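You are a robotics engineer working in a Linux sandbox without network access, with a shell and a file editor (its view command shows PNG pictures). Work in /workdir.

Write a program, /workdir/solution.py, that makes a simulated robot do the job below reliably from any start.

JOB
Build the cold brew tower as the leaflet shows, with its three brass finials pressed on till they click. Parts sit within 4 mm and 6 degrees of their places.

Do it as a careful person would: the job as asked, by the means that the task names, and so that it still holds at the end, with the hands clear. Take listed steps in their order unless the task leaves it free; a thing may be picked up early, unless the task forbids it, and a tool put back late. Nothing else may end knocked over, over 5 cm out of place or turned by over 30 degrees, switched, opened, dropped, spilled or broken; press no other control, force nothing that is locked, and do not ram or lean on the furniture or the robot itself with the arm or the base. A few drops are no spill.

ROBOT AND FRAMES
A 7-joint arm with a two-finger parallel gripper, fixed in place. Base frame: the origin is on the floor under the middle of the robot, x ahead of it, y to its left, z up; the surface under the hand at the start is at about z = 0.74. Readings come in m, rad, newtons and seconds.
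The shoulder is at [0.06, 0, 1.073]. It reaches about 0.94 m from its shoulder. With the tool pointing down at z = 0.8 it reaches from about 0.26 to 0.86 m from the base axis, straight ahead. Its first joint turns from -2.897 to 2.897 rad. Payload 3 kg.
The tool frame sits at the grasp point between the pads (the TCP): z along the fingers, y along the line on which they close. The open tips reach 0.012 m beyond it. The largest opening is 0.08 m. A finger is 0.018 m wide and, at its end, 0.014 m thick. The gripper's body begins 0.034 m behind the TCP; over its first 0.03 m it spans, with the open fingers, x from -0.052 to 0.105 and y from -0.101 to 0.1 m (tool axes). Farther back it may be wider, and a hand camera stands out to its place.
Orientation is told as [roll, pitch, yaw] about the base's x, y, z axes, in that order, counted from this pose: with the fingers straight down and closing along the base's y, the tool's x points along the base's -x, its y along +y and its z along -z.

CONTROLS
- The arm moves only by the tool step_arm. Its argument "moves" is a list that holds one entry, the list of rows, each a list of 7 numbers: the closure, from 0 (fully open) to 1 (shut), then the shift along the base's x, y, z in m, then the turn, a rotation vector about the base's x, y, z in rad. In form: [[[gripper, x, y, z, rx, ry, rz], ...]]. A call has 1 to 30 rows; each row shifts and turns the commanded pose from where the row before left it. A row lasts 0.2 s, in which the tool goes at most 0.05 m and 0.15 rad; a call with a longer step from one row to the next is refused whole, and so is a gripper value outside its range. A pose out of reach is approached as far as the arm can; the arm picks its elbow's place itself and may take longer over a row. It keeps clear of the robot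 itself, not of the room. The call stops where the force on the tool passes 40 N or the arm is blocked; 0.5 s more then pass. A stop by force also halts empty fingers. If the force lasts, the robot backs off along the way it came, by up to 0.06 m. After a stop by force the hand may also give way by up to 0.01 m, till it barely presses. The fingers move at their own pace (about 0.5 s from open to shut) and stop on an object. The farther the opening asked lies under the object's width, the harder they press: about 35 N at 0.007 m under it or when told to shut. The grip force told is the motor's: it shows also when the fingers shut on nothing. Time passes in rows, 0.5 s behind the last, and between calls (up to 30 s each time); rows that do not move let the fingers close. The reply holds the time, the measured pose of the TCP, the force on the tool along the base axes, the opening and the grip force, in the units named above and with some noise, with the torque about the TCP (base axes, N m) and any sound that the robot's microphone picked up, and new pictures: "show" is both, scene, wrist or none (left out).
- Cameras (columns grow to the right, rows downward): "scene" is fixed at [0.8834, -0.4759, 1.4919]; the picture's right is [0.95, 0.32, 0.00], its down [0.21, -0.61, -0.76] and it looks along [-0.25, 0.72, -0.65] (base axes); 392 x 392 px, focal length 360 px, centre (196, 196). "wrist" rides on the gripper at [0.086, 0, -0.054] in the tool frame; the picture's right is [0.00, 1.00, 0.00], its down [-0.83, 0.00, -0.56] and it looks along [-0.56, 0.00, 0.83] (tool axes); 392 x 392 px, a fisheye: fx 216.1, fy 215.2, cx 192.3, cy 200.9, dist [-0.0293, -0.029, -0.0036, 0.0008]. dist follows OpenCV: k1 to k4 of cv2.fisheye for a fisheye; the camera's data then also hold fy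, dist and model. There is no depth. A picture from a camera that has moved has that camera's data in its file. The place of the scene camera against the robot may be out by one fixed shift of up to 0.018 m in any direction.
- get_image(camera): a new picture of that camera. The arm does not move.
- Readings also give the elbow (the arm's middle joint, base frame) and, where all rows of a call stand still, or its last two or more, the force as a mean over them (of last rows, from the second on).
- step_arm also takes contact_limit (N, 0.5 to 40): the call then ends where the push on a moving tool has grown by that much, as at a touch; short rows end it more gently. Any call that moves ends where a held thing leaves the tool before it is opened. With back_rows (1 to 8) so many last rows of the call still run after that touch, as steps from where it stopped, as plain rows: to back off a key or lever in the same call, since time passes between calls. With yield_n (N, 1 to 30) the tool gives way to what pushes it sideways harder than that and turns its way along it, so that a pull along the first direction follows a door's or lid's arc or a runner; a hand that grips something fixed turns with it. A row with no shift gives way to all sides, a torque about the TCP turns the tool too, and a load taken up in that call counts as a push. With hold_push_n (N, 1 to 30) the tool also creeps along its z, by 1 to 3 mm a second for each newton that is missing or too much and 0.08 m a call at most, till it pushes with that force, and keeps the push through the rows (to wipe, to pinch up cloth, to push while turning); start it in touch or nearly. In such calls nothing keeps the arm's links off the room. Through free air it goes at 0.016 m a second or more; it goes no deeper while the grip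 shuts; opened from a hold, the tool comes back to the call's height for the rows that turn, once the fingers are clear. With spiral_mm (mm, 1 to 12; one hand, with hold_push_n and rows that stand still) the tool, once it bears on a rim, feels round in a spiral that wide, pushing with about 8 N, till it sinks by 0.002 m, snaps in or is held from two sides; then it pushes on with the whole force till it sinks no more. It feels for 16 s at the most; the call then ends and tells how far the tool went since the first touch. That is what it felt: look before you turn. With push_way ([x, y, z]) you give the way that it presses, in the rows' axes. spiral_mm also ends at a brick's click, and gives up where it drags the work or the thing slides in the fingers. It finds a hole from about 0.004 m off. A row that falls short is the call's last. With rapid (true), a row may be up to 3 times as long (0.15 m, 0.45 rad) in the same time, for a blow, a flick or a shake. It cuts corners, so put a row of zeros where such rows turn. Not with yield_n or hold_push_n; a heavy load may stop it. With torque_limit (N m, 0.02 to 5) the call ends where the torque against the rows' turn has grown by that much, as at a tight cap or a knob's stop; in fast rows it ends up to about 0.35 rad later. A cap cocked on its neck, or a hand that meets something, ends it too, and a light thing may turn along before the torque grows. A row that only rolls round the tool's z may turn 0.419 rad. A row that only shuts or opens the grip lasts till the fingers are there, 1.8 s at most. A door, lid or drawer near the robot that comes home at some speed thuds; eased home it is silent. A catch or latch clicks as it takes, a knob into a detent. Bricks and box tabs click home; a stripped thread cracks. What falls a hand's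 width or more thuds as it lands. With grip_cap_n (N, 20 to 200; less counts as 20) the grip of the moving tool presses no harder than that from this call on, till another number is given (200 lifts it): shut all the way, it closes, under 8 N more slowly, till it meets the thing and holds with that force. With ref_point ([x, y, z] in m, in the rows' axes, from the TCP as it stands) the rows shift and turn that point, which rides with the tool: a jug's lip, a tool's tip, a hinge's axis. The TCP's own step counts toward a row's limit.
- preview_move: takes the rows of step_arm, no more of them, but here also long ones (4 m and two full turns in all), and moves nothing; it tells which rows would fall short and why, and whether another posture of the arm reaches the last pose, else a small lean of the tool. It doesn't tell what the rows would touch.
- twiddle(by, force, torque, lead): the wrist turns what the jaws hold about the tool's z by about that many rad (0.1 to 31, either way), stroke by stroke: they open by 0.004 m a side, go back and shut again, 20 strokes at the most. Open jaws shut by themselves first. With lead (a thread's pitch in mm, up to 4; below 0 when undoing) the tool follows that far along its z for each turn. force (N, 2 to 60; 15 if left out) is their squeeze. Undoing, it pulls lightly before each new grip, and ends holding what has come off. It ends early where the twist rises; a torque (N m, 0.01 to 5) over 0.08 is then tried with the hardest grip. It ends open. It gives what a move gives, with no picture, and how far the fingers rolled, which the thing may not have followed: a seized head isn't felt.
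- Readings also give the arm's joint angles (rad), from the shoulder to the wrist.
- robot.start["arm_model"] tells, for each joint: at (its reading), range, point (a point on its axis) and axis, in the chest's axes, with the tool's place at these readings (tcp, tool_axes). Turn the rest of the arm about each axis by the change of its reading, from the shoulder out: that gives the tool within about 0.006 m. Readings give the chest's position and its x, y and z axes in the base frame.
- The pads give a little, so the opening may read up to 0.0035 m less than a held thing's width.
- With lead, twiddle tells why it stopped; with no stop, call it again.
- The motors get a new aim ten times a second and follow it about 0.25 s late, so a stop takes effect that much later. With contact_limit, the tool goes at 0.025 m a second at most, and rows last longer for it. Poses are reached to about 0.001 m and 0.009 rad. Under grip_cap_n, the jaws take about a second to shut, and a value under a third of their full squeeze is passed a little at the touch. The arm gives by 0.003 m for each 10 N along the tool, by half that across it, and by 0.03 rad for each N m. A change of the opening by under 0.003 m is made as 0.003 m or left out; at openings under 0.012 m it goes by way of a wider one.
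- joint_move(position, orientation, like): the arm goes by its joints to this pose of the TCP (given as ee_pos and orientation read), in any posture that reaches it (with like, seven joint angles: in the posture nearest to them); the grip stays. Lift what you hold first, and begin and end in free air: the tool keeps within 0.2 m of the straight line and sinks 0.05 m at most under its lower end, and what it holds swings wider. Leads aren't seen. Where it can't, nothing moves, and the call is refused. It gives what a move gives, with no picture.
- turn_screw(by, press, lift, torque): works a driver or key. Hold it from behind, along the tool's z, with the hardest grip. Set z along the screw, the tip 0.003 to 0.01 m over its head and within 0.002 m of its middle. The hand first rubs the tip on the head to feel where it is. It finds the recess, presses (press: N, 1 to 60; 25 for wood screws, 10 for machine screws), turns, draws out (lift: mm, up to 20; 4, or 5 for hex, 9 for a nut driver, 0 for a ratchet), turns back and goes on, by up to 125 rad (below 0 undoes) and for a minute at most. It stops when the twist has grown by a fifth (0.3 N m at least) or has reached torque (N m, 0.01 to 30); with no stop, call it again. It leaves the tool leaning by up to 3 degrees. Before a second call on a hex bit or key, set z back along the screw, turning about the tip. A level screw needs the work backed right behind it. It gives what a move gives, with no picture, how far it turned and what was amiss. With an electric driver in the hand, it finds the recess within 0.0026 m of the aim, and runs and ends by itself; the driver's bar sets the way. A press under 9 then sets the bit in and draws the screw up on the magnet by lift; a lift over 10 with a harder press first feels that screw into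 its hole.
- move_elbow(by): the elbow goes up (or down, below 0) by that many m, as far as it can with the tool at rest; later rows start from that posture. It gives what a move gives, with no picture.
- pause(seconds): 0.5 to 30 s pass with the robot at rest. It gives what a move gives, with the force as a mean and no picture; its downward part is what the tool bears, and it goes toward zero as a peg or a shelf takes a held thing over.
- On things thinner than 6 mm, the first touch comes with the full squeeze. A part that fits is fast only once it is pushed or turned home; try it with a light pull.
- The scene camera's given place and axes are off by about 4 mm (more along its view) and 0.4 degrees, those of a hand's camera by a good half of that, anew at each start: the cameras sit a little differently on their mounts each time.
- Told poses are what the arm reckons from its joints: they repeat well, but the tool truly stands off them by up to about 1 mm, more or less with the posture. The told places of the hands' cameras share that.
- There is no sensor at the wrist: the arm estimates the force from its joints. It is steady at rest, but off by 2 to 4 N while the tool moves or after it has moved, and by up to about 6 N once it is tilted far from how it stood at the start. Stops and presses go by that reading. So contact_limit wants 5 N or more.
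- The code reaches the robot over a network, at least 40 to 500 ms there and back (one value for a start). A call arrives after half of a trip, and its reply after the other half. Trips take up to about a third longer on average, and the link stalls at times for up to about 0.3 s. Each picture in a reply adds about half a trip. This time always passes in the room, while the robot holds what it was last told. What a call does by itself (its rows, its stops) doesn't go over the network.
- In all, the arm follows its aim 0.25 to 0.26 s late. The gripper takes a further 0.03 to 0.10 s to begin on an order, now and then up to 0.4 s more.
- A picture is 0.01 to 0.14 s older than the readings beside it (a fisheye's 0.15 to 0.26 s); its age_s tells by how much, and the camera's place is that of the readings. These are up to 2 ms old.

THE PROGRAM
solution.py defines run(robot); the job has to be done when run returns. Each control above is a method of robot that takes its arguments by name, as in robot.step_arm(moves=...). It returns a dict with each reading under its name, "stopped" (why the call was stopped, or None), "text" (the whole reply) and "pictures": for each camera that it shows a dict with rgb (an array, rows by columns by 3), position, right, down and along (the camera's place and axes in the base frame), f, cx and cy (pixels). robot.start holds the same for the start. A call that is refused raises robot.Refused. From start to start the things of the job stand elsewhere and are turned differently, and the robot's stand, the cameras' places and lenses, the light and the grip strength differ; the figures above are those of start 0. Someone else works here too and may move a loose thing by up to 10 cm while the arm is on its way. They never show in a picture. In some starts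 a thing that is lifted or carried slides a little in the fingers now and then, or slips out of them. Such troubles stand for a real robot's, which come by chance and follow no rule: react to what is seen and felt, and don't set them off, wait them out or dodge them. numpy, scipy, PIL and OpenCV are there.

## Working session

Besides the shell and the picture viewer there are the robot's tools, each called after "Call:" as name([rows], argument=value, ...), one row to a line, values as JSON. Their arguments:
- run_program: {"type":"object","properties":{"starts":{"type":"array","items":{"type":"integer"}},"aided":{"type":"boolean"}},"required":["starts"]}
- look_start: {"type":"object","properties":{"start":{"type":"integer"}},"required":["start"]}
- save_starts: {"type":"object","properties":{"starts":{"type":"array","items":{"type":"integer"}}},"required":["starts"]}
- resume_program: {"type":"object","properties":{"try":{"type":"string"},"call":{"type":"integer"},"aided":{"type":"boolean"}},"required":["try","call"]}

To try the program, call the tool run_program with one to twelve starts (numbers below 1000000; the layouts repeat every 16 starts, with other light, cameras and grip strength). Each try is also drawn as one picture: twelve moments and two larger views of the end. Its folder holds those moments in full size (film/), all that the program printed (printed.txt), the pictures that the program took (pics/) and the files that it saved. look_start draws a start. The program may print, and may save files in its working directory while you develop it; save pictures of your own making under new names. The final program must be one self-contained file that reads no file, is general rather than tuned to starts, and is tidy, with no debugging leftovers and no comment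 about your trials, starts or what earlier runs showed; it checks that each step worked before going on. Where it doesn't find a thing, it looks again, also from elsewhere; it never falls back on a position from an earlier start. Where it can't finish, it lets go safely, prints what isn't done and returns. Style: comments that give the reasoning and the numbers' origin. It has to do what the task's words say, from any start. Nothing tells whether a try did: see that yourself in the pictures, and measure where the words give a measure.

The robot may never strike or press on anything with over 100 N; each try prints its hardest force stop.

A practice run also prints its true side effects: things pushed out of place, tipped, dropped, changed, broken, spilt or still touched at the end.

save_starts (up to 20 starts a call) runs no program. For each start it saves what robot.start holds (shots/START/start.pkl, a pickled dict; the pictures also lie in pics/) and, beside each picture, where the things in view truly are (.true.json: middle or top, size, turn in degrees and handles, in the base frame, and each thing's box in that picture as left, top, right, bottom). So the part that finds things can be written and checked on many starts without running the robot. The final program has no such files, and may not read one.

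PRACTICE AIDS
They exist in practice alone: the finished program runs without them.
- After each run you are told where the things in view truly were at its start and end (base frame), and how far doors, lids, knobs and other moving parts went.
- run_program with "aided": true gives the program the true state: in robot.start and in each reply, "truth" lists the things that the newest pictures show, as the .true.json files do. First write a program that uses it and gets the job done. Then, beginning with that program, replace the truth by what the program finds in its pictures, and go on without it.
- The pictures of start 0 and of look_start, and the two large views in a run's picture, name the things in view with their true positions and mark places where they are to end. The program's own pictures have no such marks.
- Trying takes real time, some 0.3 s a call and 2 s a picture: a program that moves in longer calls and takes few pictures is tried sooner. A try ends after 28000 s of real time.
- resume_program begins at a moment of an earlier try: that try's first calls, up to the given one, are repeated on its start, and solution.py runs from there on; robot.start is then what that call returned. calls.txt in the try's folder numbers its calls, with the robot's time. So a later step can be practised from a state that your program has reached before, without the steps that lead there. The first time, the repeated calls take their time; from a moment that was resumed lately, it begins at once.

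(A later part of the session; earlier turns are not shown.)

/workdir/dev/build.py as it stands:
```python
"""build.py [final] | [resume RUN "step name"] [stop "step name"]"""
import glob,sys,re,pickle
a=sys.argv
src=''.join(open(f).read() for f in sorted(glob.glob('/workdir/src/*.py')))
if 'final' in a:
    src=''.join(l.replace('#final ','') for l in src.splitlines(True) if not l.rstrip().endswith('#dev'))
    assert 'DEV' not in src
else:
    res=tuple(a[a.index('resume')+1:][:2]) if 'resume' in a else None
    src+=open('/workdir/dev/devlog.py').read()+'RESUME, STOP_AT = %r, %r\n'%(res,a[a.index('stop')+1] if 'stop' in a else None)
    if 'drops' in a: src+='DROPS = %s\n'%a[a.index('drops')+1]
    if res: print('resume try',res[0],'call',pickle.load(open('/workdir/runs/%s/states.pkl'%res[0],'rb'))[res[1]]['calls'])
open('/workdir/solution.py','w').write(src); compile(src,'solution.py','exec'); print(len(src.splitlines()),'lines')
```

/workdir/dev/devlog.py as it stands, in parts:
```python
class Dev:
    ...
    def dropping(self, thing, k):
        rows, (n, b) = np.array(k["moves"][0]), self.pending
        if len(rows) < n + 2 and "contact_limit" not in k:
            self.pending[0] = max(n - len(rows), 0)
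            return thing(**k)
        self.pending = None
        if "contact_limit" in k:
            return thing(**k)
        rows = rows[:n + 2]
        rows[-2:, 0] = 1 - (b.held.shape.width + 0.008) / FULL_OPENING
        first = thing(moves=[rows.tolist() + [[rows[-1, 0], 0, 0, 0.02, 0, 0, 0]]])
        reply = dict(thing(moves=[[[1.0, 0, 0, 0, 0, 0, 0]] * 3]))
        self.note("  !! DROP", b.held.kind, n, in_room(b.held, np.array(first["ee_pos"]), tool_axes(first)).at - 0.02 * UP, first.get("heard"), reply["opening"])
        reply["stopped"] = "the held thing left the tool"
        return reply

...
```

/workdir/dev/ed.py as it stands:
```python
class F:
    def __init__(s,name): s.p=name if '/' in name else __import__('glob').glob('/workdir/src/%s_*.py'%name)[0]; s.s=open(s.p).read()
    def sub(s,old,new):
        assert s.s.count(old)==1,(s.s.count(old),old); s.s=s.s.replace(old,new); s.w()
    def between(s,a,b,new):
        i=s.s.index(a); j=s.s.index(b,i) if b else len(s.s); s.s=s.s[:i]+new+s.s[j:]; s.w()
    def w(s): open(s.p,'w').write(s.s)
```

```bash
cd /workdir; for s in 209 210 211 212 213 214 215; do echo == $s; grep "DROP\|again close" runs/034_start$s/notes.txt | sed 's/again close/   ->/; s/  */ /g' | cut -c1-125 | head -19 | awk '/DROP/{printf "\n%s %s %s %s %s %s %s %s", $1,$4,$5,$6,$7,$8,$9,$10} /->/{ $1=""; printf "%s", $0}'; echo; done
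```

```text
== 209

408 coaster 6 [0.42 0.109 0.946] thud 0.0 -> coaster [0.421 0.11 0.747] lean 0.00 yaw 0.00 sup 0.87 T coaster [0.42, 0.111, 0.748] 0
564 white lid 0 [0.67 0.123 0.876] None -> white lid [0.699 0.121 0.748] lean 0.00 yaw -0.00 sup 0.94 T lid [0.698, 0.122, 0.748] 0
681 shelf 4 [0.344 0.338 0.83 ] thud -> shelf [0.307 0.339 0.746] lean 0.00 yaw 1.18 sup 0.87 T shelf [0.313, 0.355, 0.746] 0
803 filter 8 [0.709 0.223 0.835] thud 0.0 -> filter [0.703 0.225 0.78 ] lean 0.00 yaw -0.00 sup 0.72 T filter [0.702, 0.226, 0.78] 0
883 red lid 2 [0.683 0.018 0.83 ] -> red lid [0.684 0.017 0.747] lean 0.00 yaw -0.00 sup 0.84 T lid [0.683, 0.018, 0.748] 0
1015 beech post 9 [0.507 0.453 0.964] thud -> beech post [0.484 0.481 0.801] lean 0.00 yaw -0.00 sup 0.88 T post [0.484, 0.481, 0.801] 0
1240 finial 0 [0.587 0.507 0.821] None 0.0 -> finial [0.588 0.506 0.752] lean 0.00 yaw -0.00 sup 0.80 T post [0.563, 0.353, 0.831] 0
1418 needle 0 [0.504 0.534 0.888] thud 0.0 -> needle [0.505 0.534 0.793] lean 0.00 yaw -0.00 sup 1.01 T post [0.563, 0.353, 0.831] 0
1503 blue lid 7 [0.743 0.067 1.043] thud -> blue lid [0.744 0.067 0.747] lean 0.00 yaw -0.00 sup 0.75 T post [0.593, 0.239, 0.831] 0
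== 210
 -> white lid [ 0.666 -0.089 0.748] lean 0.00 yaw -0.00 sup 0.95 T lid [0.666, -0.088, 0.748] 0
406 coaster 1 [0.617 0.088 0.831] None 0.0 -> coaster [0.617 0.089 0.748] lean 0.00 yaw -0.00 sup 0.88 T coaster [0.616, 0.09, 0.748] 0
533 white lid 2 [ 0.666 -0.089 0.83 -> white lid [ 0.666 -0.097 0.748] lean 0.00 yaw -0.00 sup 0.92 T lid [0.666, -0.095, 0.748] 0
606 shelf 1 [0.17 0.629 0.83 ] None -> shelf [0.171 0.63 0.746] lean 0.00 yaw 1.04 sup 0.86 T shelf [0.153, 0.631, 0.746] 0
720 filter 0 [0.58 0.135 0.879] thud 0.0 -> filter [0.58 0.136 0.781] lean 0.00 yaw -0.00 sup 0.73 T filter [0.58, 0.137, 0.78] 0 -> red lid [0.443 0.095 0.747] lean 0.00 yaw -0.00 sup 0.90 T lid [0.442, 0.096, 0.748] 0
813 red lid 16 [0.509 0.238 1. ] -> red lid [0.449 0.128 0.747] lean 0.00 yaw -0.00 sup 0.82 T lid [0.448, 0.13, 0.748] 0
943 beech post 1 [0.509 0.541 0.85 ] -> beech post [0.497 0.563 0.801] lean 0.00 yaw -0.00 sup 0.77 T post [0.496, 0.564, 0.801] 0
1141 finial 15 [0.493 0.241 1.058] thud 0.0 -> finial [0.493 0.241 0.778] lean 0.00 yaw 0.05 sup 0.00 T coaster [0.519, 0.288, 0.77] 0 -> finial [0.493 0.241 0.778] lean 0.00 yaw 0.05 sup 0.00 T coaster [0.519, 0.288, 0.77] 0
== 211

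264 coaster 9 [0.678 0.018 0.854] None 0.0 -> coaster [0.679 0.018 0.82 ] lean 0.00 yaw 0.28 sup 0.00 T coaster [0.675, -0.017, 0.82] 0 -> coaster [0.679 0.018 0.82 ] lean 0.00 yaw 0.28 sup 0.00 T coaster [0.675, -0.017, 0.82] 0 -> coaster [0.679 0.018 0.82 ] lean 0.00 yaw 0.28 sup 0.00 T coaster [0.675, -0.017, 0.82] 0 -> coaster [0.679 0.018 0.82 ] lean 0.00 yaw 0.28 sup 0.00 T coaster [0.675, -0.017, 0.82] 0 -> coaster [0.679 0.018 0.82 ] lean 0.00 yaw 0.28 sup 0.00 T coaster [0.675, -0.017, 0.82] 0 -> coaster [0.679 0.018 0.82 ] lean 0.00 yaw 0.28 sup 0.00 T coaster [0.675, -0.017, 0.82] 0 -> coaster [0.679 0.018 0.82 ] lean 0.00 yaw 0.28 sup 0.00 T coaster [0.675, -0.017, 0.82] 0 -> coaster [0.679 0.018 0.82 ] lean 0.00 yaw 0.28 sup 0.00 T coaster [0.676, -0.017, 0.82] 0 -> coaster [0.679 0.018 0.82 ] lean 0.00 yaw 0.28 sup 0.00 T coaster [0.676, -0.017, 0.82] 0 -> coaster [0.679 0.018 0.82 ] lean 0.00 yaw 0.28 sup 0.00 T coaster [0.676, -0.017, 0.82] 0 -> coaster [0.679 0.018 0.82 ] lean 0.00 yaw 0.28 sup 0.00 T coaster [0.676, -0.017, 0.82] 0 -> coaster [0.679 0.018 0.82 ] lean 0.00 yaw 0.28 sup 0.00 T coaster [0.676, -0.017, 0.82] 0
== 212

263 coaster 0 [0.608 0.214 0.877] None 0.0 -> coaster [0.608 0.213 0.748] lean 0.00 yaw -0.00 sup 0.85 T coaster [0.608, 0.213, 0.748] 0 -> red lid [ 0.627 -0.028 0.747] lean 0.00 yaw -0.00 sup 0.86 T lid [0.627, -0.028, 0.748] 0
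402 white lid 0 [0.454 0.06 0.806] None -> white lid [0.456 0.064 0.748] lean 0.00 yaw -0.00 sup 0.93 T lid [0.456, 0.064, 0.748] 0
482 shelf 18 [0.469 0.373 0.949] None 0.0 -> shelf [0.469 0.373 0.862] lean 0.00 yaw 1.37 sup 0.00 T lid [0.471, 0.374, 0.848] 0
== 213

341 coaster 11 [0.542 0.346 0.854] thud 0.0 -> coaster [0.565 0.332 0.748] lean 0.00 yaw -0.00 sup 0.87 T coaster [0.565, 0.332, 0.748] 0
478 white lid 7 [0.474 0.176 0.83 ] -> white lid [0.475 0.141 0.748] lean 0.00 yaw -0.00 sup 0.94 T lid [0.475, 0.141, 0.748] 0
641 filter 9 [0.463 0.368 0.971] thud 0.0 -> filter [0.472 0.357 0.78 ] lean 0.00 yaw -0.14 sup 0.69 T filter [0.472, 0.357, 0.78] 0
731 red lid 3 [0.575 0.122 0.879] thud -> red lid [0.575 0.122 0.748] lean 0.00 yaw -0.00 sup 0.89 T lid [0.575, 0.122, 0.748] 0
852 beech post 2 [0.285 0.644 0.941] thud -> beech post [0.283 0.645 0.802] lean 0.00 yaw -0.00 sup 0.79 T post [0.284, 0.644, 0.801] 0
1059 finial 19 [0.495 0.457 1.056] thud 0.0 -> finial [0.512 0.45 0.752] lean 0.00 yaw -0.00 sup 0.76 T post [0.416, 0.486, 0.831] 0
1274 needle 3 [0.383 0.677 0.84 ] None -> needle [0.501 0.893 0.745] lean 1.57 yaw -3.00 sup 0.96 T post [0.416, 0.486, 0.831] 0
== 214

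300 coaster 5 [0.624 0.218 0.946] thud 0.0 -> coaster [0.614 0.214 0.748] lean 0.00 yaw -0.00 sup 0.74 T coaster [0.614, 0.215, 0.748] 0
465 white lid 0 [0.669 0.155 0.807] None -> white lid [0.669 0.154 0.748] lean 0.00 yaw -0.00 sup 0.86 T lid [0.669, 0.155, 0.748] 0
535 shelf 1 [0.194 0.622 0.829] None 0.0 -> shelf [0.194 0.623 0.746] lean 0.00 yaw 1.27 sup 0.87 T shelf [0.199, 0.64, 0.746] 0
646 filter 9 [0.58 0.082 0.97 ] thud -> filter [0.577 0.045 0.781] lean 0.00 yaw -0.00 sup 0.77 T filter [0.577, 0.046, 0.78] 0
724 red lid 11 [0.705 0.206 0.83 ] -> red lid [0.727 0.176 0.748] lean 0.00 yaw -0.00 sup 0.83 T lid [0.728, 0.177, 0.748] 0
846 beech post 2 [0.381 0.664 0.85 ] -> beech post [0.418 0.675 0.825] lean 0.00 yaw -0.00 sup 0.45 T post [0.418, 0.675, 0.825] 0
1043 finial 4 [0.377 0.212 0.916] thud 0.0 -> finial [0.378 0.213 0.752] lean 0.00 yaw -0.00 sup 0.73 T glass [0.555, 0.184, 0.777] 0
1207 needle 7 [0.383 0.587 0.84 ] None -> needle [0.339 0.572 0.745] lean 1.57 yaw 0.30 sup 0.78 T post [0.443, 0.385, 0.831] 0
1308 blue lid 2 [0.846 0.139 0.854] None -> blue lid [0.844 0.138 0.747] lean 0.00 yaw -0.00 sup 0.82 T post [0.526, 0.302, 0.831] 0
== 215

310 coaster 3 [0.39 0.236 0.877] None 0.0 -> coaster [0.391 0.236 0.748] lean 0.00 yaw -0.00 sup 0.86 T coaster [0.39, 0.237, 0.748] 0
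429 white lid 7 [0.564 0.133 0.945] thud -> white lid [0.564 0.132 0.748] lean 0.00 yaw -0.00 sup 0.95 T lid [0.564, 0.133, 0.748] 0
497 shelf 17 [0.507 0.327 0.95 ] None -> shelf [0.519 0.447 0.747] lean 0.00 yaw 0.23 sup 0.35 T shelf [0.533, 0.452, 0.757] 163 -> shelf [0.517 0.447 0.748] lean 0.00 yaw 0.21 sup 0.37 T shelf [0.533, 0.452, 0.757] 163 -> shelf [0.518 0.447 0.748] lean 0.00 yaw 0.22 sup 0.36 T shelf [0.533, 0.452, 0.757] 163 -> shelf [0.516 0.448 0.748] lean 0.00 yaw 0.21 sup 0.36 T shelf [0.533, 0.452, 0.757] 163 -> shelf [0.52 0.446 0.746] lean 0.00 yaw 0.24 sup 0.34 T shelf [0.533, 0.452, 0.757] 163
```

```bash
cd /workdir/dev && python3 - <<'EOF'
from ed import F
f=F('/workdir/dev/devlog.py')
f.sub("""        rows, (n, b) = np.array(k["moves"][0]), self.pending
""","""        rows, (n, b) = np.array(k["moves"][0]), self.pending
        if b.held is None:
            self.pending = None
            return thing(**k)
""")
EOF
cd .. && python3 dev/build.py
```

```text
2330 lines
```

Call:
run_program(starts=[82,83,84,85,86,87,88,89,90,91,92,93])

```text
start 82: the program ran to its end; ended at 1213 s after 503 calls; force stops 0; side effects: none; picture: runs/035_start82/film.png
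truly, at the start (base frame, m): round tower base middle [0.519, 0.288, 0.753], turned -54.0 degrees; long walnut post middle [0.538, 0.714, 0.829], turned -63.0 degrees; short beech post middle [0.505, 0.67, 0.825], turned -63.0 degrees; long walnut post middle [0.56, 0.67, 0.829], turned -63.0 degrees; short beech post middle [0.527, 0.625, 0.825], turned -63.0 degrees; long walnut post middle [0.583, 0.625, 0.829], turned -63.0 degrees; short beech post middle [0.55, 0.58, 0.825], turned -63.0 degrees; three-armed shelf middle [0.34, 0.452, 0.746], turned -51.0 degrees; three-armed shelf middle [0.153, 0.63, 0.746], turned 90.0 degrees; cork coaster middle [0.617, 0.089, 0.748], turned -31.0 degrees; straight glass carafe middle [0.743, 0.229, 0.776], turned 93.0 degrees; white drip lid middle [0.725, -0.008, 0.748], turned -163.0 degrees; short grounds glass middle [0.536, 0.045, 0.768], turned -50.0 degrees; stemmed steel filter middle [0.591, -0.047, 0.78], turned -123.0 degrees; red shower lid middle [0.442, 0.095, 0.748], turned -20.0 degrees; tall water glass middle [0.887, 0.202, 0.777], turned -87.0 degrees
truly, at the end (base frame, m): round tower base middle [0.519, 0.288, 0.753], turned -54.0 degrees; long walnut post middle [0.457, 0.316, 0.831], turned -81.0 degrees; short beech post middle [0.457, 0.315, 0.959], turned -81.0 degrees; long walnut post middle [0.574, 0.327, 0.831], turned -103.0 degrees; short beech post middle [0.574, 0.327, 0.959], turned -104.0 degrees; long walnut post middle [0.525, 0.22, 0.831], turned -108.0 degrees; short beech post middle [0.525, 0.22, 0.959], turned -107.0 degrees; three-armed shelf middle [0.533, 0.298, 1.004], turned -54.0 degrees; three-armed shelf middle [0.503, 0.295, 0.892], turned 66.0 degrees; cork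 coaster middle [0.52, 0.289, 0.77], turned 27.0 degrees; straight glass carafe middle [0.52, 0.288, 0.81], turned 112.0 degrees; white drip lid middle [0.52, 0.288, 0.848], turned -109.0 degrees; short grounds glass middle [0.52, 0.289, 0.906], turned -24.0 degrees; stemmed steel filter middle [0.52, 0.29, 0.923], turned -87.0 degrees; red shower lid middle [0.52, 0.289, 0.936], turned -2.0 degrees; tall water glass middle [0.52, 0.288, 1.027], turned -68.0 degrees
  508 SLID white lid hand [-0.845  0.617  7.026] [4, 4, 45, 58]
  520 SLID white lid touch [ 0.876  0.151 -0.157] [-9, 53, 63, 58]
  559 SLID shelf hand [-0.091  0.426  2.599] [21, 21, 67, 117]
 1030 SLID finial hand [-0.008  0.729 -1.152] [2, 2, 7, 2]
The tower is built.
built 21 clicks 3

start 83: the program ran to its end; ended at 1035 s after 467 calls; force stops 0; side effects: none; picture: runs/035_start83/film.png
truly, at the start (base frame, m): round tower base middle [0.574, 0.424, 0.753], turned 51.0 degrees; long walnut post middle [0.34, 0.65, 0.829], turned -23.0 degrees; short beech post middle [0.343, 0.595, 0.825], turned -23.0 degrees; long walnut post middle [0.386, 0.631, 0.829], turned -23.0 degrees; short beech post middle [0.389, 0.575, 0.825], turned -23.0 degrees; long walnut post middle [0.432, 0.611, 0.829], turned -23.0 degrees; short beech post middle [0.435, 0.555, 0.825], turned -23.0 degrees; three-armed shelf middle [0.31, 0.388, 0.746], turned 49.0 degrees; three-armed shelf middle [0.127, 0.513, 0.746], turned -13.0 degrees; cork coaster middle [0.651, -0.117, 0.748], turned -78.0 degrees; straight glass carafe middle [0.665, 0.001, 0.776], turned -168.0 degrees; white drip lid middle [0.537, 0.036, 0.748], turned -150.0 degrees; short grounds glass middle [0.686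, 0.092, 0.768], turned -45.0 degrees; stemmed steel filter middle [0.61, 0.116, 0.78], turned 12.0 degrees; red shower lid middle [0.355, 0.202, 0.748], turned -132.0 degrees; tall water glass middle [0.729, 0.168, 0.777], turned 69.0 degrees
truly, at the end (base frame, m): round tower base middle [0.575, 0.424, 0.753], turned 51.0 degrees; long walnut post middle [0.522, 0.466, 0.831], turned -45.0 degrees; short beech post middle [0.522, 0.466, 0.959], turned -43.0 degrees; long walnut post middle [0.638, 0.448, 0.831], turned 2.0 degrees; short beech post middle [0.637, 0.449, 0.959], turned -6.0 degrees; long walnut post middle [0.564, 0.356, 0.831], turned -7.0 degrees; short beech post middle [0.563, 0.357, 0.959], turned -4.0 degrees; three-armed shelf middle [0.561, 0.434, 1.004], turned 51.0 degrees; three-armed shelf middle [0.591, 0.43, 0.892], turned -69.0 degrees; cork coaster middle [0.574, 0.424, 0.77], turned -15.0 degrees; straight glass carafe middle [0.574, 0.424, 0.81], turned -145.0 degrees; white drip lid middle [0.574, 0.424, 0.848], turned -131.0 degrees; short grounds glass middle [0.575, 0.424, 0.906], turned -24.0 degrees; stemmed steel filter middle [0.575, 0.424, 0.923], turned 40.0 degrees; red shower lid middle [0.575, 0.424, 0.936], turned -128.0 degrees; tall water glass middle [0.575, 0.423, 1.027], turned 89.0 degrees
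  281 SLID coaster hand [ 1.037  0.148 -0.694] [66, 65, 62, 68]
The tower is built.
built 21 clicks 3

start 84: the program ran to its end; ended at 1011 s after 453 calls; force stops 0; side effects: none; picture: runs/035_start84/film.png
truly, at the start (base frame, m): round tower base middle [0.47, 0.373, 0.753], turned -131.0 degrees; long walnut post middle [0.366, 0.75, 0.829], turned -13.0 degrees; short beech post middle [0.379, 0.696, 0.825], turned -13.0 degrees; long walnut post middle [0.415, 0.739, 0.829], turned -13.0 degrees; short beech post middle [0.427, 0.684, 0.825], turned -13.0 degrees; long walnut post middle [0.463, 0.727, 0.829], turned -13.0 degrees; short beech post middle [0.476, 0.673, 0.825], turned -13.0 degrees; three-armed shelf middle [0.272, 0.495, 0.746], turned -2.0 degrees; three-armed shelf middle [0.133, 0.664, 0.746], turned 77.0 degrees; cork coaster middle [0.661, 0.091, 0.748], turned 8.0 degrees; straight glass carafe middle [0.608, 0.513, 0.776], turned -131.0 degrees; white drip lid middle [0.455, 0.059, 0.748], turned 11.0 degrees; short grounds glass middle [0.517, 0.195, 0.768], turned 8.0 degrees; stemmed steel filter middle [0.607, 0.286, 0.78], turned 140.0 degrees; red shower lid middle [0.562, 0.023, 0.748], turned 174.0 degrees; tall water glass middle [0.58, 0.618, 0.777], turned 153.0 degrees
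truly, at the end (base frame, m): round tower base middle [0.47, 0.373, 0.753], turned -131.0 degrees; long walnut post middle [0.521, 0.328, 0.831], turned -15.0 degrees; short beech post middle [0.406, 0.351, 0.959], turned -33.0 degrees; long walnut post middle [0.406, 0.351, 0.831], turned -29.0 degrees; short beech post middle [0.521, 0.328, 0.959], turned -6.0 degrees; three-armed shelf middle [0.474, 0.389, 0.892], turned -11.0 degrees; three-armed shelf middle [0.454, 0.368, 1.004], turned 109.0 degrees; cork coaster middle [0.47, 0.374, 0.77], turned 80.0 degrees; straight glass carafe middle [0.47, 0.374, 0.81], turned -103.0 degrees; white drip lid middle [0.47, 0.374, 0.848], turned 83.0 degrees; short grounds glass middle [0.471, 0.372, 0.906], turned 27.0 degrees; stemmed steel filter middle [0.472, 0.372, 0.923], turned 154.0 degrees; red shower lid middle [0.471, 0.373, 0.936], turned -147.0 degrees; tall water glass middle [0.47, 0.373, 1.027], turned -165.0 degrees; brass valve needle middle [0.47, 0.373, 1.047], turned -29.0 degrees; blue water lid middle [0.47, 0.374, 1.067], turned 141.0 degrees
   53   !! outline white lid [0.455 0.059 0.74 ] 0.83
The tower is built.
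built 21 clicks 3

start 85: the program ran to its end; ended at 1236 s after 518 calls; force stops 0; side effects: none; picture: runs/035_start85/film.png
truly, at the start (base frame, m): round tower base middle [0.368, 0.438, 0.753], turned -45.0 degrees; long walnut post middle [0.265, 0.773, 0.829], turned -25.0 degrees; short beech post middle [0.266, 0.717, 0.825], turned -25.0 degrees; long walnut post middle [0.31, 0.751, 0.829], turned -25.0 degrees; short beech post middle [0.311, 0.696, 0.825], turned -25.0 degrees; long walnut post middle [0.355, 0.73, 0.829], turned -25.0 degrees; short beech post middle [0.357, 0.674, 0.825], turned -25.0 degrees; three-armed shelf middle [0.183, 0.596, 0.746], turned -48.0 degrees; three-armed shelf middle [0.028, 0.785, 0.746], turned 24.0 degrees; cork coaster middle [0.662, 0.22, 0.748], turned -155.0 degrees; straight glass carafe middle [0.434, 0.193, 0.776], turned 148.0 degrees; white drip lid middle [0.469, 0.068, 0.748], turned 34.0 degrees; short grounds glass middle [0.709, 0.088, 0.768], turned -139.0 degrees; stemmed steel filter middle [0.475, 0.356, 0.78], turned 142.0 degrees; red shower lid middle [0.576, 0.122, 0.748], turned -130.0 degrees; tall water glass middle [0.49, 0.534, 0.777], turned 104.0 degrees
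truly, at the end (base frame, m): round tower base middle [0.368, 0.438, 0.753], turned -45.0 degrees; long walnut post middle [0.302, 0.456, 0.831], turned -38.0 degrees; short beech post middle [0.416, 0.487, 0.959], turned -55.0 degrees; long walnut post middle [0.416, 0.486, 0.831], turned -73.0 degrees; short beech post middle [0.385, 0.373, 0.959], turned -87.0 degrees; long walnut post middle [0.385, 0.372, 0.831], turned -84.0 degrees; short beech post middle [0.302, 0.455, 0.959], turned -30.0 degrees; three-armed shelf middle [0.38, 0.45, 0.892], turned -45.0 degrees; three-armed shelf middle [0.351, 0.443, 1.004], turned 75.0 degrees; cork coaster middle [0.369, 0.439, 0.77], turned -128.0 degrees; straight glass carafe middle [0.369, 0.439, 0.81], turned 168.0 degrees; white drip lid middle [0.369, 0.44, 0.848], turned 77.0 degrees; short grounds glass middle [0.368, 0.439, 0.906], turned -92.0 degrees; stemmed steel filter middle [0.368, 0.438, 0.923], turned 63.0 degrees; red shower lid middle [0.368, 0.439, 0.936], turned -109.0 degrees; tall water glass middle [0.369, 0.438, 1.027], turned 109.0 degrees
walnut post 1: the finial slipped out of the fingers
filter: the filter slipped out of the fingers
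The tower is built.
built 21 clicks 3

start 86: the program ran to its end; ended at 1282 s after 493 calls; force stops 0; side effects: none; picture: runs/035_start86/film.png
truly, at the start (base frame, m): round tower base middle [0.509, 0.368, 0.753], turned -45.0 degrees; long walnut post middle [0.445, 0.761, 0.829], turned -73.0 degrees; short beech post middle [0.404, 0.723, 0.825], turned -73.0 degrees; long walnut post middle [0.459, 0.713, 0.829], turned -73.0 degrees; short beech post middle [0.419, 0.675, 0.825], turned -73.0 degrees; long walnut post middle [0.474, 0.665, 0.829], turned -73.0 degrees; short beech post middle [0.433, 0.627, 0.825], turned -73.0 degrees; three-armed shelf middle [0.331, 0.489, 0.746], turned -44.0 degrees; three-armed shelf middle [0.199, 0.639, 0.746], turned -17.0 degrees; cork coaster middle [0.687, 0.392, 0.748], turned 67.0 degrees; straight glass carafe middle [0.701, 0.234, 0.776], turned 151.0 degrees; white drip lid middle [0.668, 0.158, 0.748], turned 141.0 degrees; short grounds glass middle [0.773, 0.325, 0.768], turned 60.0 degrees; stemmed steel filter middle [0.578, 0.039, 0.78], turned 95.0 degrees; red shower lid middle [0.808, 0.028, 0.748], turned 79.0 degrees; tall water glass middle [0.555, 0.184, 0.777], turned -75.0 degrees
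truly, at the end (base frame, m): round tower base middle [0.509, 0.368, 0.753], turned -45.0 degrees; long walnut post middle [0.443, 0.385, 0.831], turned -81.0 degrees; short beech post middle [0.443, 0.385, 0.959], turned -92.0 degrees; short beech post middle [0.557, 0.416, 0.959], turned -85.0 degrees; long walnut post middle [0.527, 0.302, 0.831], turned -109.0 degrees; short beech post middle [0.527, 0.302, 0.959], turned -99.0 degrees; three-armed shelf middle [0.521, 0.38, 1.004], turned -45.0 degrees; three-armed shelf middle [0.522, 0.38, 0.892], turned -45.0 degrees; cork coaster middle [0.508, 0.367, 0.77], turned 81.0 degrees; straight glass carafe middle [0.508, 0.367, 0.81], turned 177.0 degrees; white drip lid middle [0.508, 0.367, 0.848], turned 163.0 degrees; short grounds glass middle [0.51, 0.367, 0.906], turned 78.0 degrees; stemmed steel filter middle [0.51, 0.367, 0.923], turned 130.0 degrees; red shower lid middle [0.51, 0.367, 0.936], turned 116.0 degrees; tall water glass middle [0.509, 0.368, 1.027], turned -85.0 degrees; brass valve needle middle [0.509, 0.367, 1.047], turned -88.0 degrees
  838   !! pushed [0.868 0.287 3.204] [0.2, -1.0, 10.2]
  839 SLID beech post touch [0.303 0.119 3.17 ] [0, 0, 19, 15]
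 1084 SLID finial hand [-0.003 -0.433  1.754] [-2, -2, 8, 3]
 1252 SLID blue lid hand [-3.613 -0.18   5.738] [-2, -2, 46, 57]
The tower is built.
built 21 clicks 3

start 87: the program ran to its end; ended at 1162 s after 518 calls; force stops 0; side effects: none; picture: runs/035_start87/film.png
truly, at the start (base frame, m): round tower base middle [0.523, 0.316, 0.753], turned -45.0 degrees; long walnut post middle [0.551, 0.702, 0.829], turned -64.0 degrees; short beech post middle [0.517, 0.657, 0.825], turned -64.0 degrees; long walnut post middle [0.573, 0.657, 0.829], turned -64.0 degrees; short beech post middle [0.539, 0.612, 0.825], turned -64.0 degrees; long walnut post middle [0.595, 0.612, 0.829], turned -64.0 degrees; short beech post middle [0.561, 0.567, 0.825], turned -64.0 degrees; three-armed shelf middle [0.343, 0.408, 0.746], turned -142.0 degrees; three-armed shelf middle [0.201, 0.56, 0.746], turned 15.0 degrees; cork coaster middle [0.389, 0.238, 0.748], turned -23.0 degrees; straight glass carafe middle [0.593, -0.079, 0.776], turned 58.0 degrees; white drip lid middle [0.616, 0.164, 0.748], turned 173.0 degrees; short grounds glass middle [0.867, 0.08, 0.768], turned -23.0 degrees; stemmed steel filter middle [0.708, 0.107, 0.78], turned -122.0 degrees; red shower lid middle [0.704, -0.132, 0.748], turned -46.0 degrees; tall water glass middle [0.627, 0.029, 0.777], turned 176.0 degrees
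truly, at the end (base frame, m): round tower base middle [0.581, 0.378, 0.753], turned -46.0 degrees; long walnut post middle [0.515, 0.396, 0.831], turned -78.0 degrees; short beech post middle [0.515, 0.396, 0.959], turned -78.0 degrees; long walnut post middle [0.629, 0.425, 0.831], turned -99.0 degrees; short beech post middle [0.629, 0.425, 0.959], turned -99.0 degrees; long walnut post middle [0.597, 0.312, 0.831], turned -102.0 degrees; short beech post middle [0.597, 0.313, 0.959], turned -102.0 degrees; three-armed shelf middle [0.585, 0.361, 0.892], turned -166.0 degrees; three-armed shelf middle [0.593, 0.39, 1.004], turned -46.0 degrees; cork coaster middle [0.581, 0.379, 0.77], turned -12.0 degrees; straight glass carafe middle [0.582, 0.379, 0.81], turned 79.0 degrees; white drip lid middle [0.581, 0.379, 0.848], turned -168.0 degrees; short grounds glass middle [0.581, 0.378, 0.906], turned 7.0 degrees; stemmed steel filter middle [0.581, 0.379, 0.923], turned -95.0 degrees; red shower lid middle [0.581, 0.379, 0.936], turned 1.0 degrees; tall water glass middle [0.58, 0.378, 1.027], turned -151.0 degrees
carafe: the carafe slipped out of the fingers
  472 SLID white lid hand [ 0.078 -0.137  2.993] [10, 10, 59, 55]
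upper shelf: the shelf slipped out of the fingers
The tower is built.
built 21 clicks 3

start 88: the program ran to its end; ended at 1170 s after 508 calls; force stops 0; side effects: none; picture: runs/035_start88/film.png
truly, at the start (base frame, m): round tower base middle [0.656, 0.293, 0.753], turned 49.0 degrees; long walnut post middle [0.483, 0.6, 0.829], turned -27.0 degrees; short beech post middle [0.482, 0.544, 0.825], turned -27.0 degrees; long walnut post middle [0.527, 0.577, 0.829], turned -27.0 degrees; short beech post middle [0.527, 0.522, 0.825], turned -27.0 degrees; long walnut post middle [0.572, 0.555, 0.829], turned -27.0 degrees; short beech post middle [0.571, 0.499, 0.825], turned -27.0 degrees; three-armed shelf middle [0.381, 0.314, 0.746], turned -14.0 degrees; three-armed shelf middle [0.171, 0.446, 0.746], turned 65.0 degrees; cork coaster middle [0.596, 0.136, 0.748], turned -61.0 degrees; straight glass carafe middle [0.673, 0.071, 0.776], turned -69.0 degrees; white drip lid middle [0.712, 0.0, 0.748], turned 43.0 degrees; short grounds glass middle [0.781, -0.099, 0.768], turned 18.0 degrees; stemmed steel filter middle [0.59, 0.008, 0.78], turned 93.0 degrees; red shower lid middle [0.638, -0.081, 0.748], turned -32.0 degrees; tall water glass middle [0.778, 0.171, 0.777], turned -79.0 degrees
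truly, at the end (base frame, m): round tower base middle [0.656, 0.293, 0.753], turned 49.0 degrees; long walnut post middle [0.605, 0.338, 0.831], turned -50.0 degrees; short beech post middle [0.605, 0.338, 0.959], turned -47.0 degrees; long walnut post middle [0.72, 0.316, 0.831], turned -12.0 degrees; short beech post middle [0.721, 0.316, 0.959], turned -32.0 degrees; long walnut post middle [0.643, 0.227, 0.831], turned -13.0 degrees; short beech post middle [0.643, 0.227, 0.959], turned -21.0 degrees; three-armed shelf middle [0.673, 0.299, 0.892], turned -71.0 degrees; three-armed shelf middle [0.644, 0.305, 1.004], turned 49.0 degrees; cork coaster middle [0.657, 0.293, 0.77], turned -55.0 degrees; straight glass carafe middle [0.657, 0.293, 0.81], turned -55.0 degrees; short grounds glass middle [0.657, 0.293, 0.906], turned 52.0 degrees; stemmed steel filter middle [0.656, 0.293, 0.923], turned 128.0 degrees; red shower lid middle [0.656, 0.293, 0.936], turned 2.0 degrees; tall water glass middle [0.657, 0.294, 1.027], turned -66.0 degrees; brass valve needle middle [0.658, 0.294, 1.047], turned -45.0 degrees
  197   !! pushed [ 0.794 -0.307  0.405] [1.0, -0.9, 5.1]
  322 SLID coaster hand [ 0.046  0.346 -0.677] [83, 83, 83, 79]
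filter: the filter slipped out of the fingers
  633 SLID red lid hand [-0.208 -0.479  0.616] [47, 47, 46, 47]
  764 SLID beech post hand [ 0.216 -0.664 21.884] [-5, -5, 12, 7]
  849 SLID finial hand [ 0.004 -0.594  2.82 ] [-3, -3, 6, 1]
finial 3: the finial slipped out of the fingers
The tower is built.
built 21 clicks 3

start 89: the program ran to its end; ended at 1200 s after 509 calls; force stops 0; side effects: none; picture: runs/035_start89/film.png
truly, at the start (base frame, m): round tower base middle [0.648, 0.294, 0.753], turned -46.0 degrees; long walnut post middle [0.503, 0.686, 0.829], turned -49.0 degrees; short beech post middle [0.482, 0.634, 0.825], turned -49.0 degrees; long walnut post middle [0.536, 0.649, 0.829], turned -49.0 degrees; short beech post middle [0.515, 0.597, 0.825], turned -49.0 degrees; long walnut post middle [0.569, 0.611, 0.829], turned -49.0 degrees; short beech post middle [0.548, 0.559, 0.825], turned -49.0 degrees; three-armed shelf middle [0.452, 0.424, 0.746], turned -29.0 degrees; three-armed shelf middle [0.326, 0.603, 0.746], turned 46.0 degrees; cork coaster middle [0.706, 0.105, 0.748], turned -52.0 degrees; straight glass carafe middle [0.804, 0.122, 0.776], turned 74.0 degrees; white drip lid middle [0.521, 0.185, 0.748], turned -110.0 degrees; short grounds glass middle [0.769, 0.012, 0.768], turned -68.0 degrees; stemmed steel filter middle [0.85, 0.225, 0.78], turned -71.0 degrees; red shower lid middle [0.81, -0.101, 0.748], turned -107.0 degrees; tall water glass middle [0.906, 0.001, 0.777], turned 18.0 degrees
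truly, at the end (base frame, m): round tower base middle [0.648, 0.294, 0.753], turned -46.0 degrees; long walnut post middle [0.582, 0.312, 0.831], turned -75.0 degrees; short beech post middle [0.664, 0.229, 0.959], turned -114.0 degrees; long walnut post middle [0.697, 0.342, 0.831], turned -104.0 degrees; short beech post middle [0.583, 0.312, 0.959], turned -71.0 degrees; long walnut post middle [0.664, 0.229, 0.831], turned -108.0 degrees; short beech post middle [0.697, 0.342, 0.959], turned -118.0 degrees; three-armed shelf middle [0.66, 0.306, 0.892], turned -45.0 degrees; three-armed shelf middle [0.632, 0.299, 1.004], turned 74.0 degrees; cork coaster middle [0.649, 0.295, 0.77], turned -5.0 degrees; straight glass carafe middle [0.648, 0.294, 0.81], turned 76.0 degrees; white drip lid middle [0.648, 0.294, 0.848], turned -80.0 degrees; short grounds glass middle [0.647, 0.294, 0.906], turned -42.0 degrees; stemmed steel filter middle [0.646, 0.294, 0.923], turned -80.0 degrees; red shower lid middle [0.647, 0.293, 0.936], turned -73.0 degrees; tall water glass middle [0.906, 0.001, 0.777], turned 18.0 degrees
carafe: the carafe slipped out of the fingers
  492 SLID carafe hand [ 2.195 -0.212  0.101] [90, 90, 97, 98, 93]
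  633 SLID shelf hand [-0.977 -0.649  4.328] [16, 16, 62, 123]
  870 SLID beech post hand [-0.058 -0.181 17.681] [-1, -1, 15, 10]
upper shelf: the shelf slipped out of the fingers
  994 SLID shelf hand [-0.618 -0.392  3.337] [16, 16, 56, 113]
finial 1: the finial slipped out of the fingers
finial 1: the finial slipped out of the fingers
 1177 SLID finial touch [-0.016 -0.454 -0.923] [3, 4, 7, 2]
finial 3: no room for a grip on the finial
finial 3: no room for a grip on the finial
finial 3: no room for a grip on the finial
finial 3: no room for a grip on the finial
finial 3: no room for a grip on the finial
finial 3: no room for a grip on the finial
Not done: the finial 3 is not in place; still to be placed: finial 3, water glass, needle, blue lid
built 17 clicks 2

start 90: the program ran to its end; ended at 1013 s after 488 calls; force stops 0; side effects: none; picture: runs/035_start90/film.png
truly, at the start (base frame, m): round tower base middle [0.522, 0.32, 0.753], turned -43.0 degrees; long walnut post middle [0.556, 0.676, 0.829], turned -69.0 degrees; short beech post middle [0.519, 0.634, 0.825], turned -69.0 degrees; long walnut post middle [0.574, 0.629, 0.829], turned -69.0 degrees; short beech post middle [0.537, 0.588, 0.825], turned -69.0 degrees; long walnut post middle [0.592, 0.582, 0.829], turned -69.0 degrees; short beech post middle [0.555, 0.541, 0.825], turned -69.0 degrees; three-armed shelf middle [0.346, 0.423, 0.746], turned -36.0 degrees; three-armed shelf middle [0.127, 0.53, 0.746], turned 123.0 degrees; cork coaster middle [0.557, -0.054, 0.748], turned -173.0 degrees; straight glass carafe middle [0.639, 0.184, 0.776], turned -37.0 degrees; white drip lid middle [0.368, 0.144, 0.748], turned -76.0 degrees; short grounds glass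 middle [0.479, 0.131, 0.768], turned -115.0 degrees; stemmed steel filter middle [0.638, -0.008, 0.78], turned 34.0 degrees; red shower lid middle [0.768, 0.222, 0.748], turned -113.0 degrees; tall water glass middle [0.688, 0.075, 0.777], turned 141.0 degrees
truly, at the end (base frame, m): round tower base middle [0.522, 0.32, 0.753], turned -43.0 degrees; long walnut post middle [0.456, 0.335, 0.831], turned -82.0 degrees; short beech post middle [0.541, 0.255, 0.959], turned -106.0 degrees; long walnut post middle [0.569, 0.369, 0.831], turned -93.0 degrees; short beech post middle [0.456, 0.335, 0.959], turned -80.0 degrees; long walnut post middle [0.541, 0.255, 0.831], turned -109.0 degrees; short beech post middle [0.569, 0.369, 0.959], turned -101.0 degrees; three-armed shelf middle [0.534, 0.332, 0.892], turned -44.0 degrees; three-armed shelf middle [0.505, 0.323, 1.004], turned 77.0 degrees; cork coaster middle [0.522, 0.32, 0.77], turned -119.0 degrees; straight glass carafe middle [0.521, 0.32, 0.81], turned 73.0 degrees; short grounds glass middle [0.522, 0.321, 0.906], turned -98.0 degrees; stemmed steel filter middle [0.522, 0.321, 0.923], turned 69.0 degrees; red shower lid middle [0.522, 0.321, 0.936], turned -96.0 degrees; tall water glass middle [0.522, 0.319, 1.027], turned 169.0 degrees; brass valve needle middle [0.522, 0.319, 1.047], turned -79.0 degrees
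  700 SLID shelf hand [ 0.199 -0.061  2.866] [15, 15, 50, 88]
blue lid: the blue lid slipped out of the fingers
The tower is built.
built 21 clicks 3

start 91: the program ran to its end; ended at 1097 s after 512 calls; force stops 0; side effects: none; picture: runs/035_start91/film.png
truly, at the start (base frame, m): round tower base middle [0.574, 0.276, 0.753], turned -49.0 degrees; long walnut post middle [0.453, 0.641, 0.829], turned -52.0 degrees; short beech post middle [0.429, 0.59, 0.825], turned -52.0 degrees; long walnut post middle [0.484, 0.601, 0.829], turned -52.0 degrees; short beech post middle [0.46, 0.551, 0.825], turned -52.0 degrees; long walnut post middle [0.515, 0.562, 0.829], turned -52.0 degrees; short beech post middle [0.491, 0.511, 0.825], turned -52.0 degrees; three-armed shelf middle [0.629, 0.68, 0.746], turned -10.0 degrees; three-armed shelf middle [0.315, 0.435, 0.746], turned 129.0 degrees; cork coaster middle [0.721, -0.061, 0.748], turned -39.0 degrees; straight glass carafe middle [0.944, -0.031, 0.776], turned 25.0 degrees; white drip lid middle [0.775, -0.155, 0.748], turned -121.0 degrees; short grounds glass middle [0.848, 0.105, 0.768], turned -135.0 degrees; stemmed steel filter middle [0.782, 0.039, 0.78], turned -86.0 degrees; red shower lid middle [0.864, -0.127, 0.748], turned 165.0 degrees; tall water glass middle [0.767, 0.192, 0.777], turned 106.0 degrees
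truly, at the end (base frame, m): round tower base middle [0.574, 0.276, 0.753], turned -49.0 degrees; long walnut post middle [0.51, 0.298, 0.831], turned -77.0 degrees; short beech post middle [0.626, 0.32, 0.959], turned -80.0 degrees; long walnut post middle [0.587, 0.209, 0.831], turned -115.0 degrees; short beech post middle [0.587, 0.208, 0.959], turned -114.0 degrees; long walnut post middle [0.626, 0.32, 0.831], turned -83.0 degrees; short beech post middle [0.51, 0.298, 0.959], turned -68.0 degrees; three-armed shelf middle [0.577, 0.259, 1.004], turned -170.0 degrees; three-armed shelf middle [0.558, 0.281, 0.892], turned 71.0 degrees; cork coaster middle [0.574, 0.276, 0.77], turned 8.0 degrees; straight glass carafe middle [0.574, 0.276, 0.81], turned 160.0 degrees; white drip lid middle [0.573, 0.276, 0.848], turned -66.0 degrees; short grounds glass middle [0.573, 0.276, 0.906], turned -115.0 degrees; stemmed steel filter middle [0.574, 0.276, 0.923], turned -60.0 degrees; red shower lid middle [0.572, 0.276, 0.936], turned -158.0 degrees; tall water glass middle [0.574, 0.275, 1.027], turned 149.0 degrees
  636 SLID red lid hand [-0.271 -0.326 -0.085] [42, 42, 38, 48]
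  815 SLID shelf hand [ 1.695 -0.489  0.631] [98, 98, 94, 107]
The tower is built.
built 21 clicks 3

start 92: the program ran to its end; ended at 984 s after 471 calls; force stops 0; side effects: none; picture: runs/035_start92/film.png
truly, at the start (base frame, m): round tower base middle [0.524, 0.312, 0.753], turned -48.0 degrees; long walnut post middle [0.498, 0.722, 0.829], turned -50.0 degrees; short beech post middle [0.476, 0.671, 0.825], turned -50.0 degrees; long walnut post middle [0.53, 0.684, 0.829], turned -50.0 degrees; short beech post middle [0.508, 0.633, 0.825], turned -50.0 degrees; long walnut post middle [0.563, 0.646, 0.829], turned -50.0 degrees; short beech post middle [0.54, 0.595, 0.825], turned -50.0 degrees; three-armed shelf middle [0.423, 0.53, 0.746], turned 147.0 degrees; three-armed shelf middle [0.245, 0.454, 0.746], turned -145.0 degrees; cork coaster middle [0.438, 0.118, 0.748], turned -53.0 degrees; straight glass carafe middle [0.578, 0.15, 0.776], turned -52.0 degrees; white drip lid middle [0.37, 0.24, 0.748], turned 165.0 degrees; short grounds glass middle [0.725, -0.139, 0.768], turned 60.0 degrees; stemmed steel filter middle [0.698, 0.246, 0.78], turned 72.0 degrees; red shower lid middle [0.738, 0.007, 0.748], turned 63.0 degrees; tall water glass middle [0.558, 0.0, 0.777], turned 48.0 degrees
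truly, at the end (base frame, m): round tower base middle [0.524, 0.312, 0.753], turned -48.0 degrees; long walnut post middle [0.459, 0.333, 0.831], turned -69.0 degrees; short beech post middle [0.459, 0.333, 0.959], turned -69.0 degrees; long walnut post middle [0.575, 0.357, 0.831], turned -100.0 degrees; short beech post middle [0.538, 0.246, 0.959], turned -107.0 degrees; long walnut post middle [0.538, 0.246, 0.831], turned -105.0 degrees; short beech post middle [0.575, 0.358, 0.959], turned -76.0 degrees; three-armed shelf middle [0.527, 0.295, 1.004], turned -168.0 degrees; three-armed shelf middle [0.528, 0.296, 0.892], turned -169.0 degrees; cork coaster middle [0.524, 0.313, 0.77], turned -28.0 degrees; straight glass carafe middle [0.524, 0.312, 0.81], turned -4.0 degrees; short grounds glass middle [0.524, 0.312, 0.906], turned 106.0 degrees; stemmed steel filter middle [0.524, 0.312, 0.923], turned 85.0 degrees; red shower lid middle [0.524, 0.312, 0.936], turned 96.0 degrees; tall water glass middle [0.523, 0.312, 1.027], turned 82.0 degrees; brass valve needle middle [0.523, 0.312, 1.047], turned -66.0 degrees
  401 SLID shelf touch [-0.642  0.105 -0.229] [71, 71, 73, 69]
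  691 SLID shelf hand [ 0.095 -0.62   3.479] [11, 11, 60, 100]
The tower is built.
built 21 clicks 3

start 93: the program ran to its end; ended at 1290 s after 503 calls; force stops 0; side effects: none; picture: runs/035_start93/film.png
truly, at the start (base frame, m): round tower base middle [0.508, 0.281, 0.753], turned -41.0 degrees; long walnut post middle [0.506, 0.693, 0.829], turned -49.0 degrees; short beech post middle [0.484, 0.641, 0.825], turned -49.0 degrees; long walnut post middle [0.538, 0.655, 0.829], turned -49.0 degrees; short beech post middle [0.517, 0.603, 0.825], turned -49.0 degrees; long walnut post middle [0.571, 0.617, 0.829], turned -49.0 degrees; short beech post middle [0.549, 0.565, 0.825], turned -49.0 degrees; three-armed shelf middle [0.336, 0.412, 0.746], turned -35.0 degrees; three-armed shelf middle [0.16, 0.514, 0.746], turned 148.0 degrees; cork coaster middle [0.732, 0.259, 0.748], turned 172.0 degrees; straight glass carafe middle [0.618, 0.147, 0.776], turned -170.0 degrees; white drip lid middle [0.78, 0.182, 0.748], turned 24.0 degrees; short grounds glass middle [0.658, 0.353, 0.768], turned 54.0 degrees; stemmed steel filter middle [0.739, -0.036, 0.78], turned 104.0 degrees; red shower lid middle [0.675, 0.018, 0.748], turned -5.0 degrees; tall water glass middle [0.67, 0.495, 0.777], turned 11.0 degrees
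truly, at the end (base frame, m): round tower base middle [0.508, 0.281, 0.753], turned -41.0 degrees; long walnut post middle [0.442, 0.294, 0.831], turned -69.0 degrees; short beech post middle [0.553, 0.332, 0.959], turned -82.0 degrees; long walnut post middle [0.553, 0.332, 0.831], turned -99.0 degrees; short beech post middle [0.53, 0.216, 0.959], turned -102.0 degrees; long walnut post middle [0.53, 0.216, 0.831], turned -105.0 degrees; short beech post middle [0.441, 0.294, 0.959], turned -64.0 degrees; three-armed shelf middle [0.52, 0.294, 0.892], turned -41.0 degrees; three-armed shelf middle [0.492, 0.284, 1.004], turned 79.0 degrees; cork coaster middle [0.508, 0.28, 0.77], turned -139.0 degrees; straight glass carafe middle [0.507, 0.28, 0.81], turned 152.0 degrees; white drip lid middle [0.507, 0.279, 0.848], turned 60.0 degrees; short grounds glass middle [0.509, 0.282, 0.906], turned 44.0 degrees; stemmed steel filter middle [0.509, 0.281, 0.923], turned 138.0 degrees; red shower lid middle [0.508, 0.282, 0.936], turned 22.0 degrees; tall water glass middle [0.509, 0.281, 1.027], turned 33.0 degrees
carafe: the carafe slipped out of the fingers
  412 SLID carafe hand [-1.621  0.021 -0.118] [98, 98, 109, 106, 103]
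  863 SLID beech post hand [ 0.482 -0.771 17.307] [-4, -4, 15, 10]
finial 1: the finial slipped out of the fingers
  992 SLID finial hand [ 0.051 -0.481  0.889] [3, 3, 5, 2]
 1106 SLID finial hand [-0.767 -0.375 -0.445] [7, 7, 8, 6, 1]
The tower is built.
built 21 clicks 3
```

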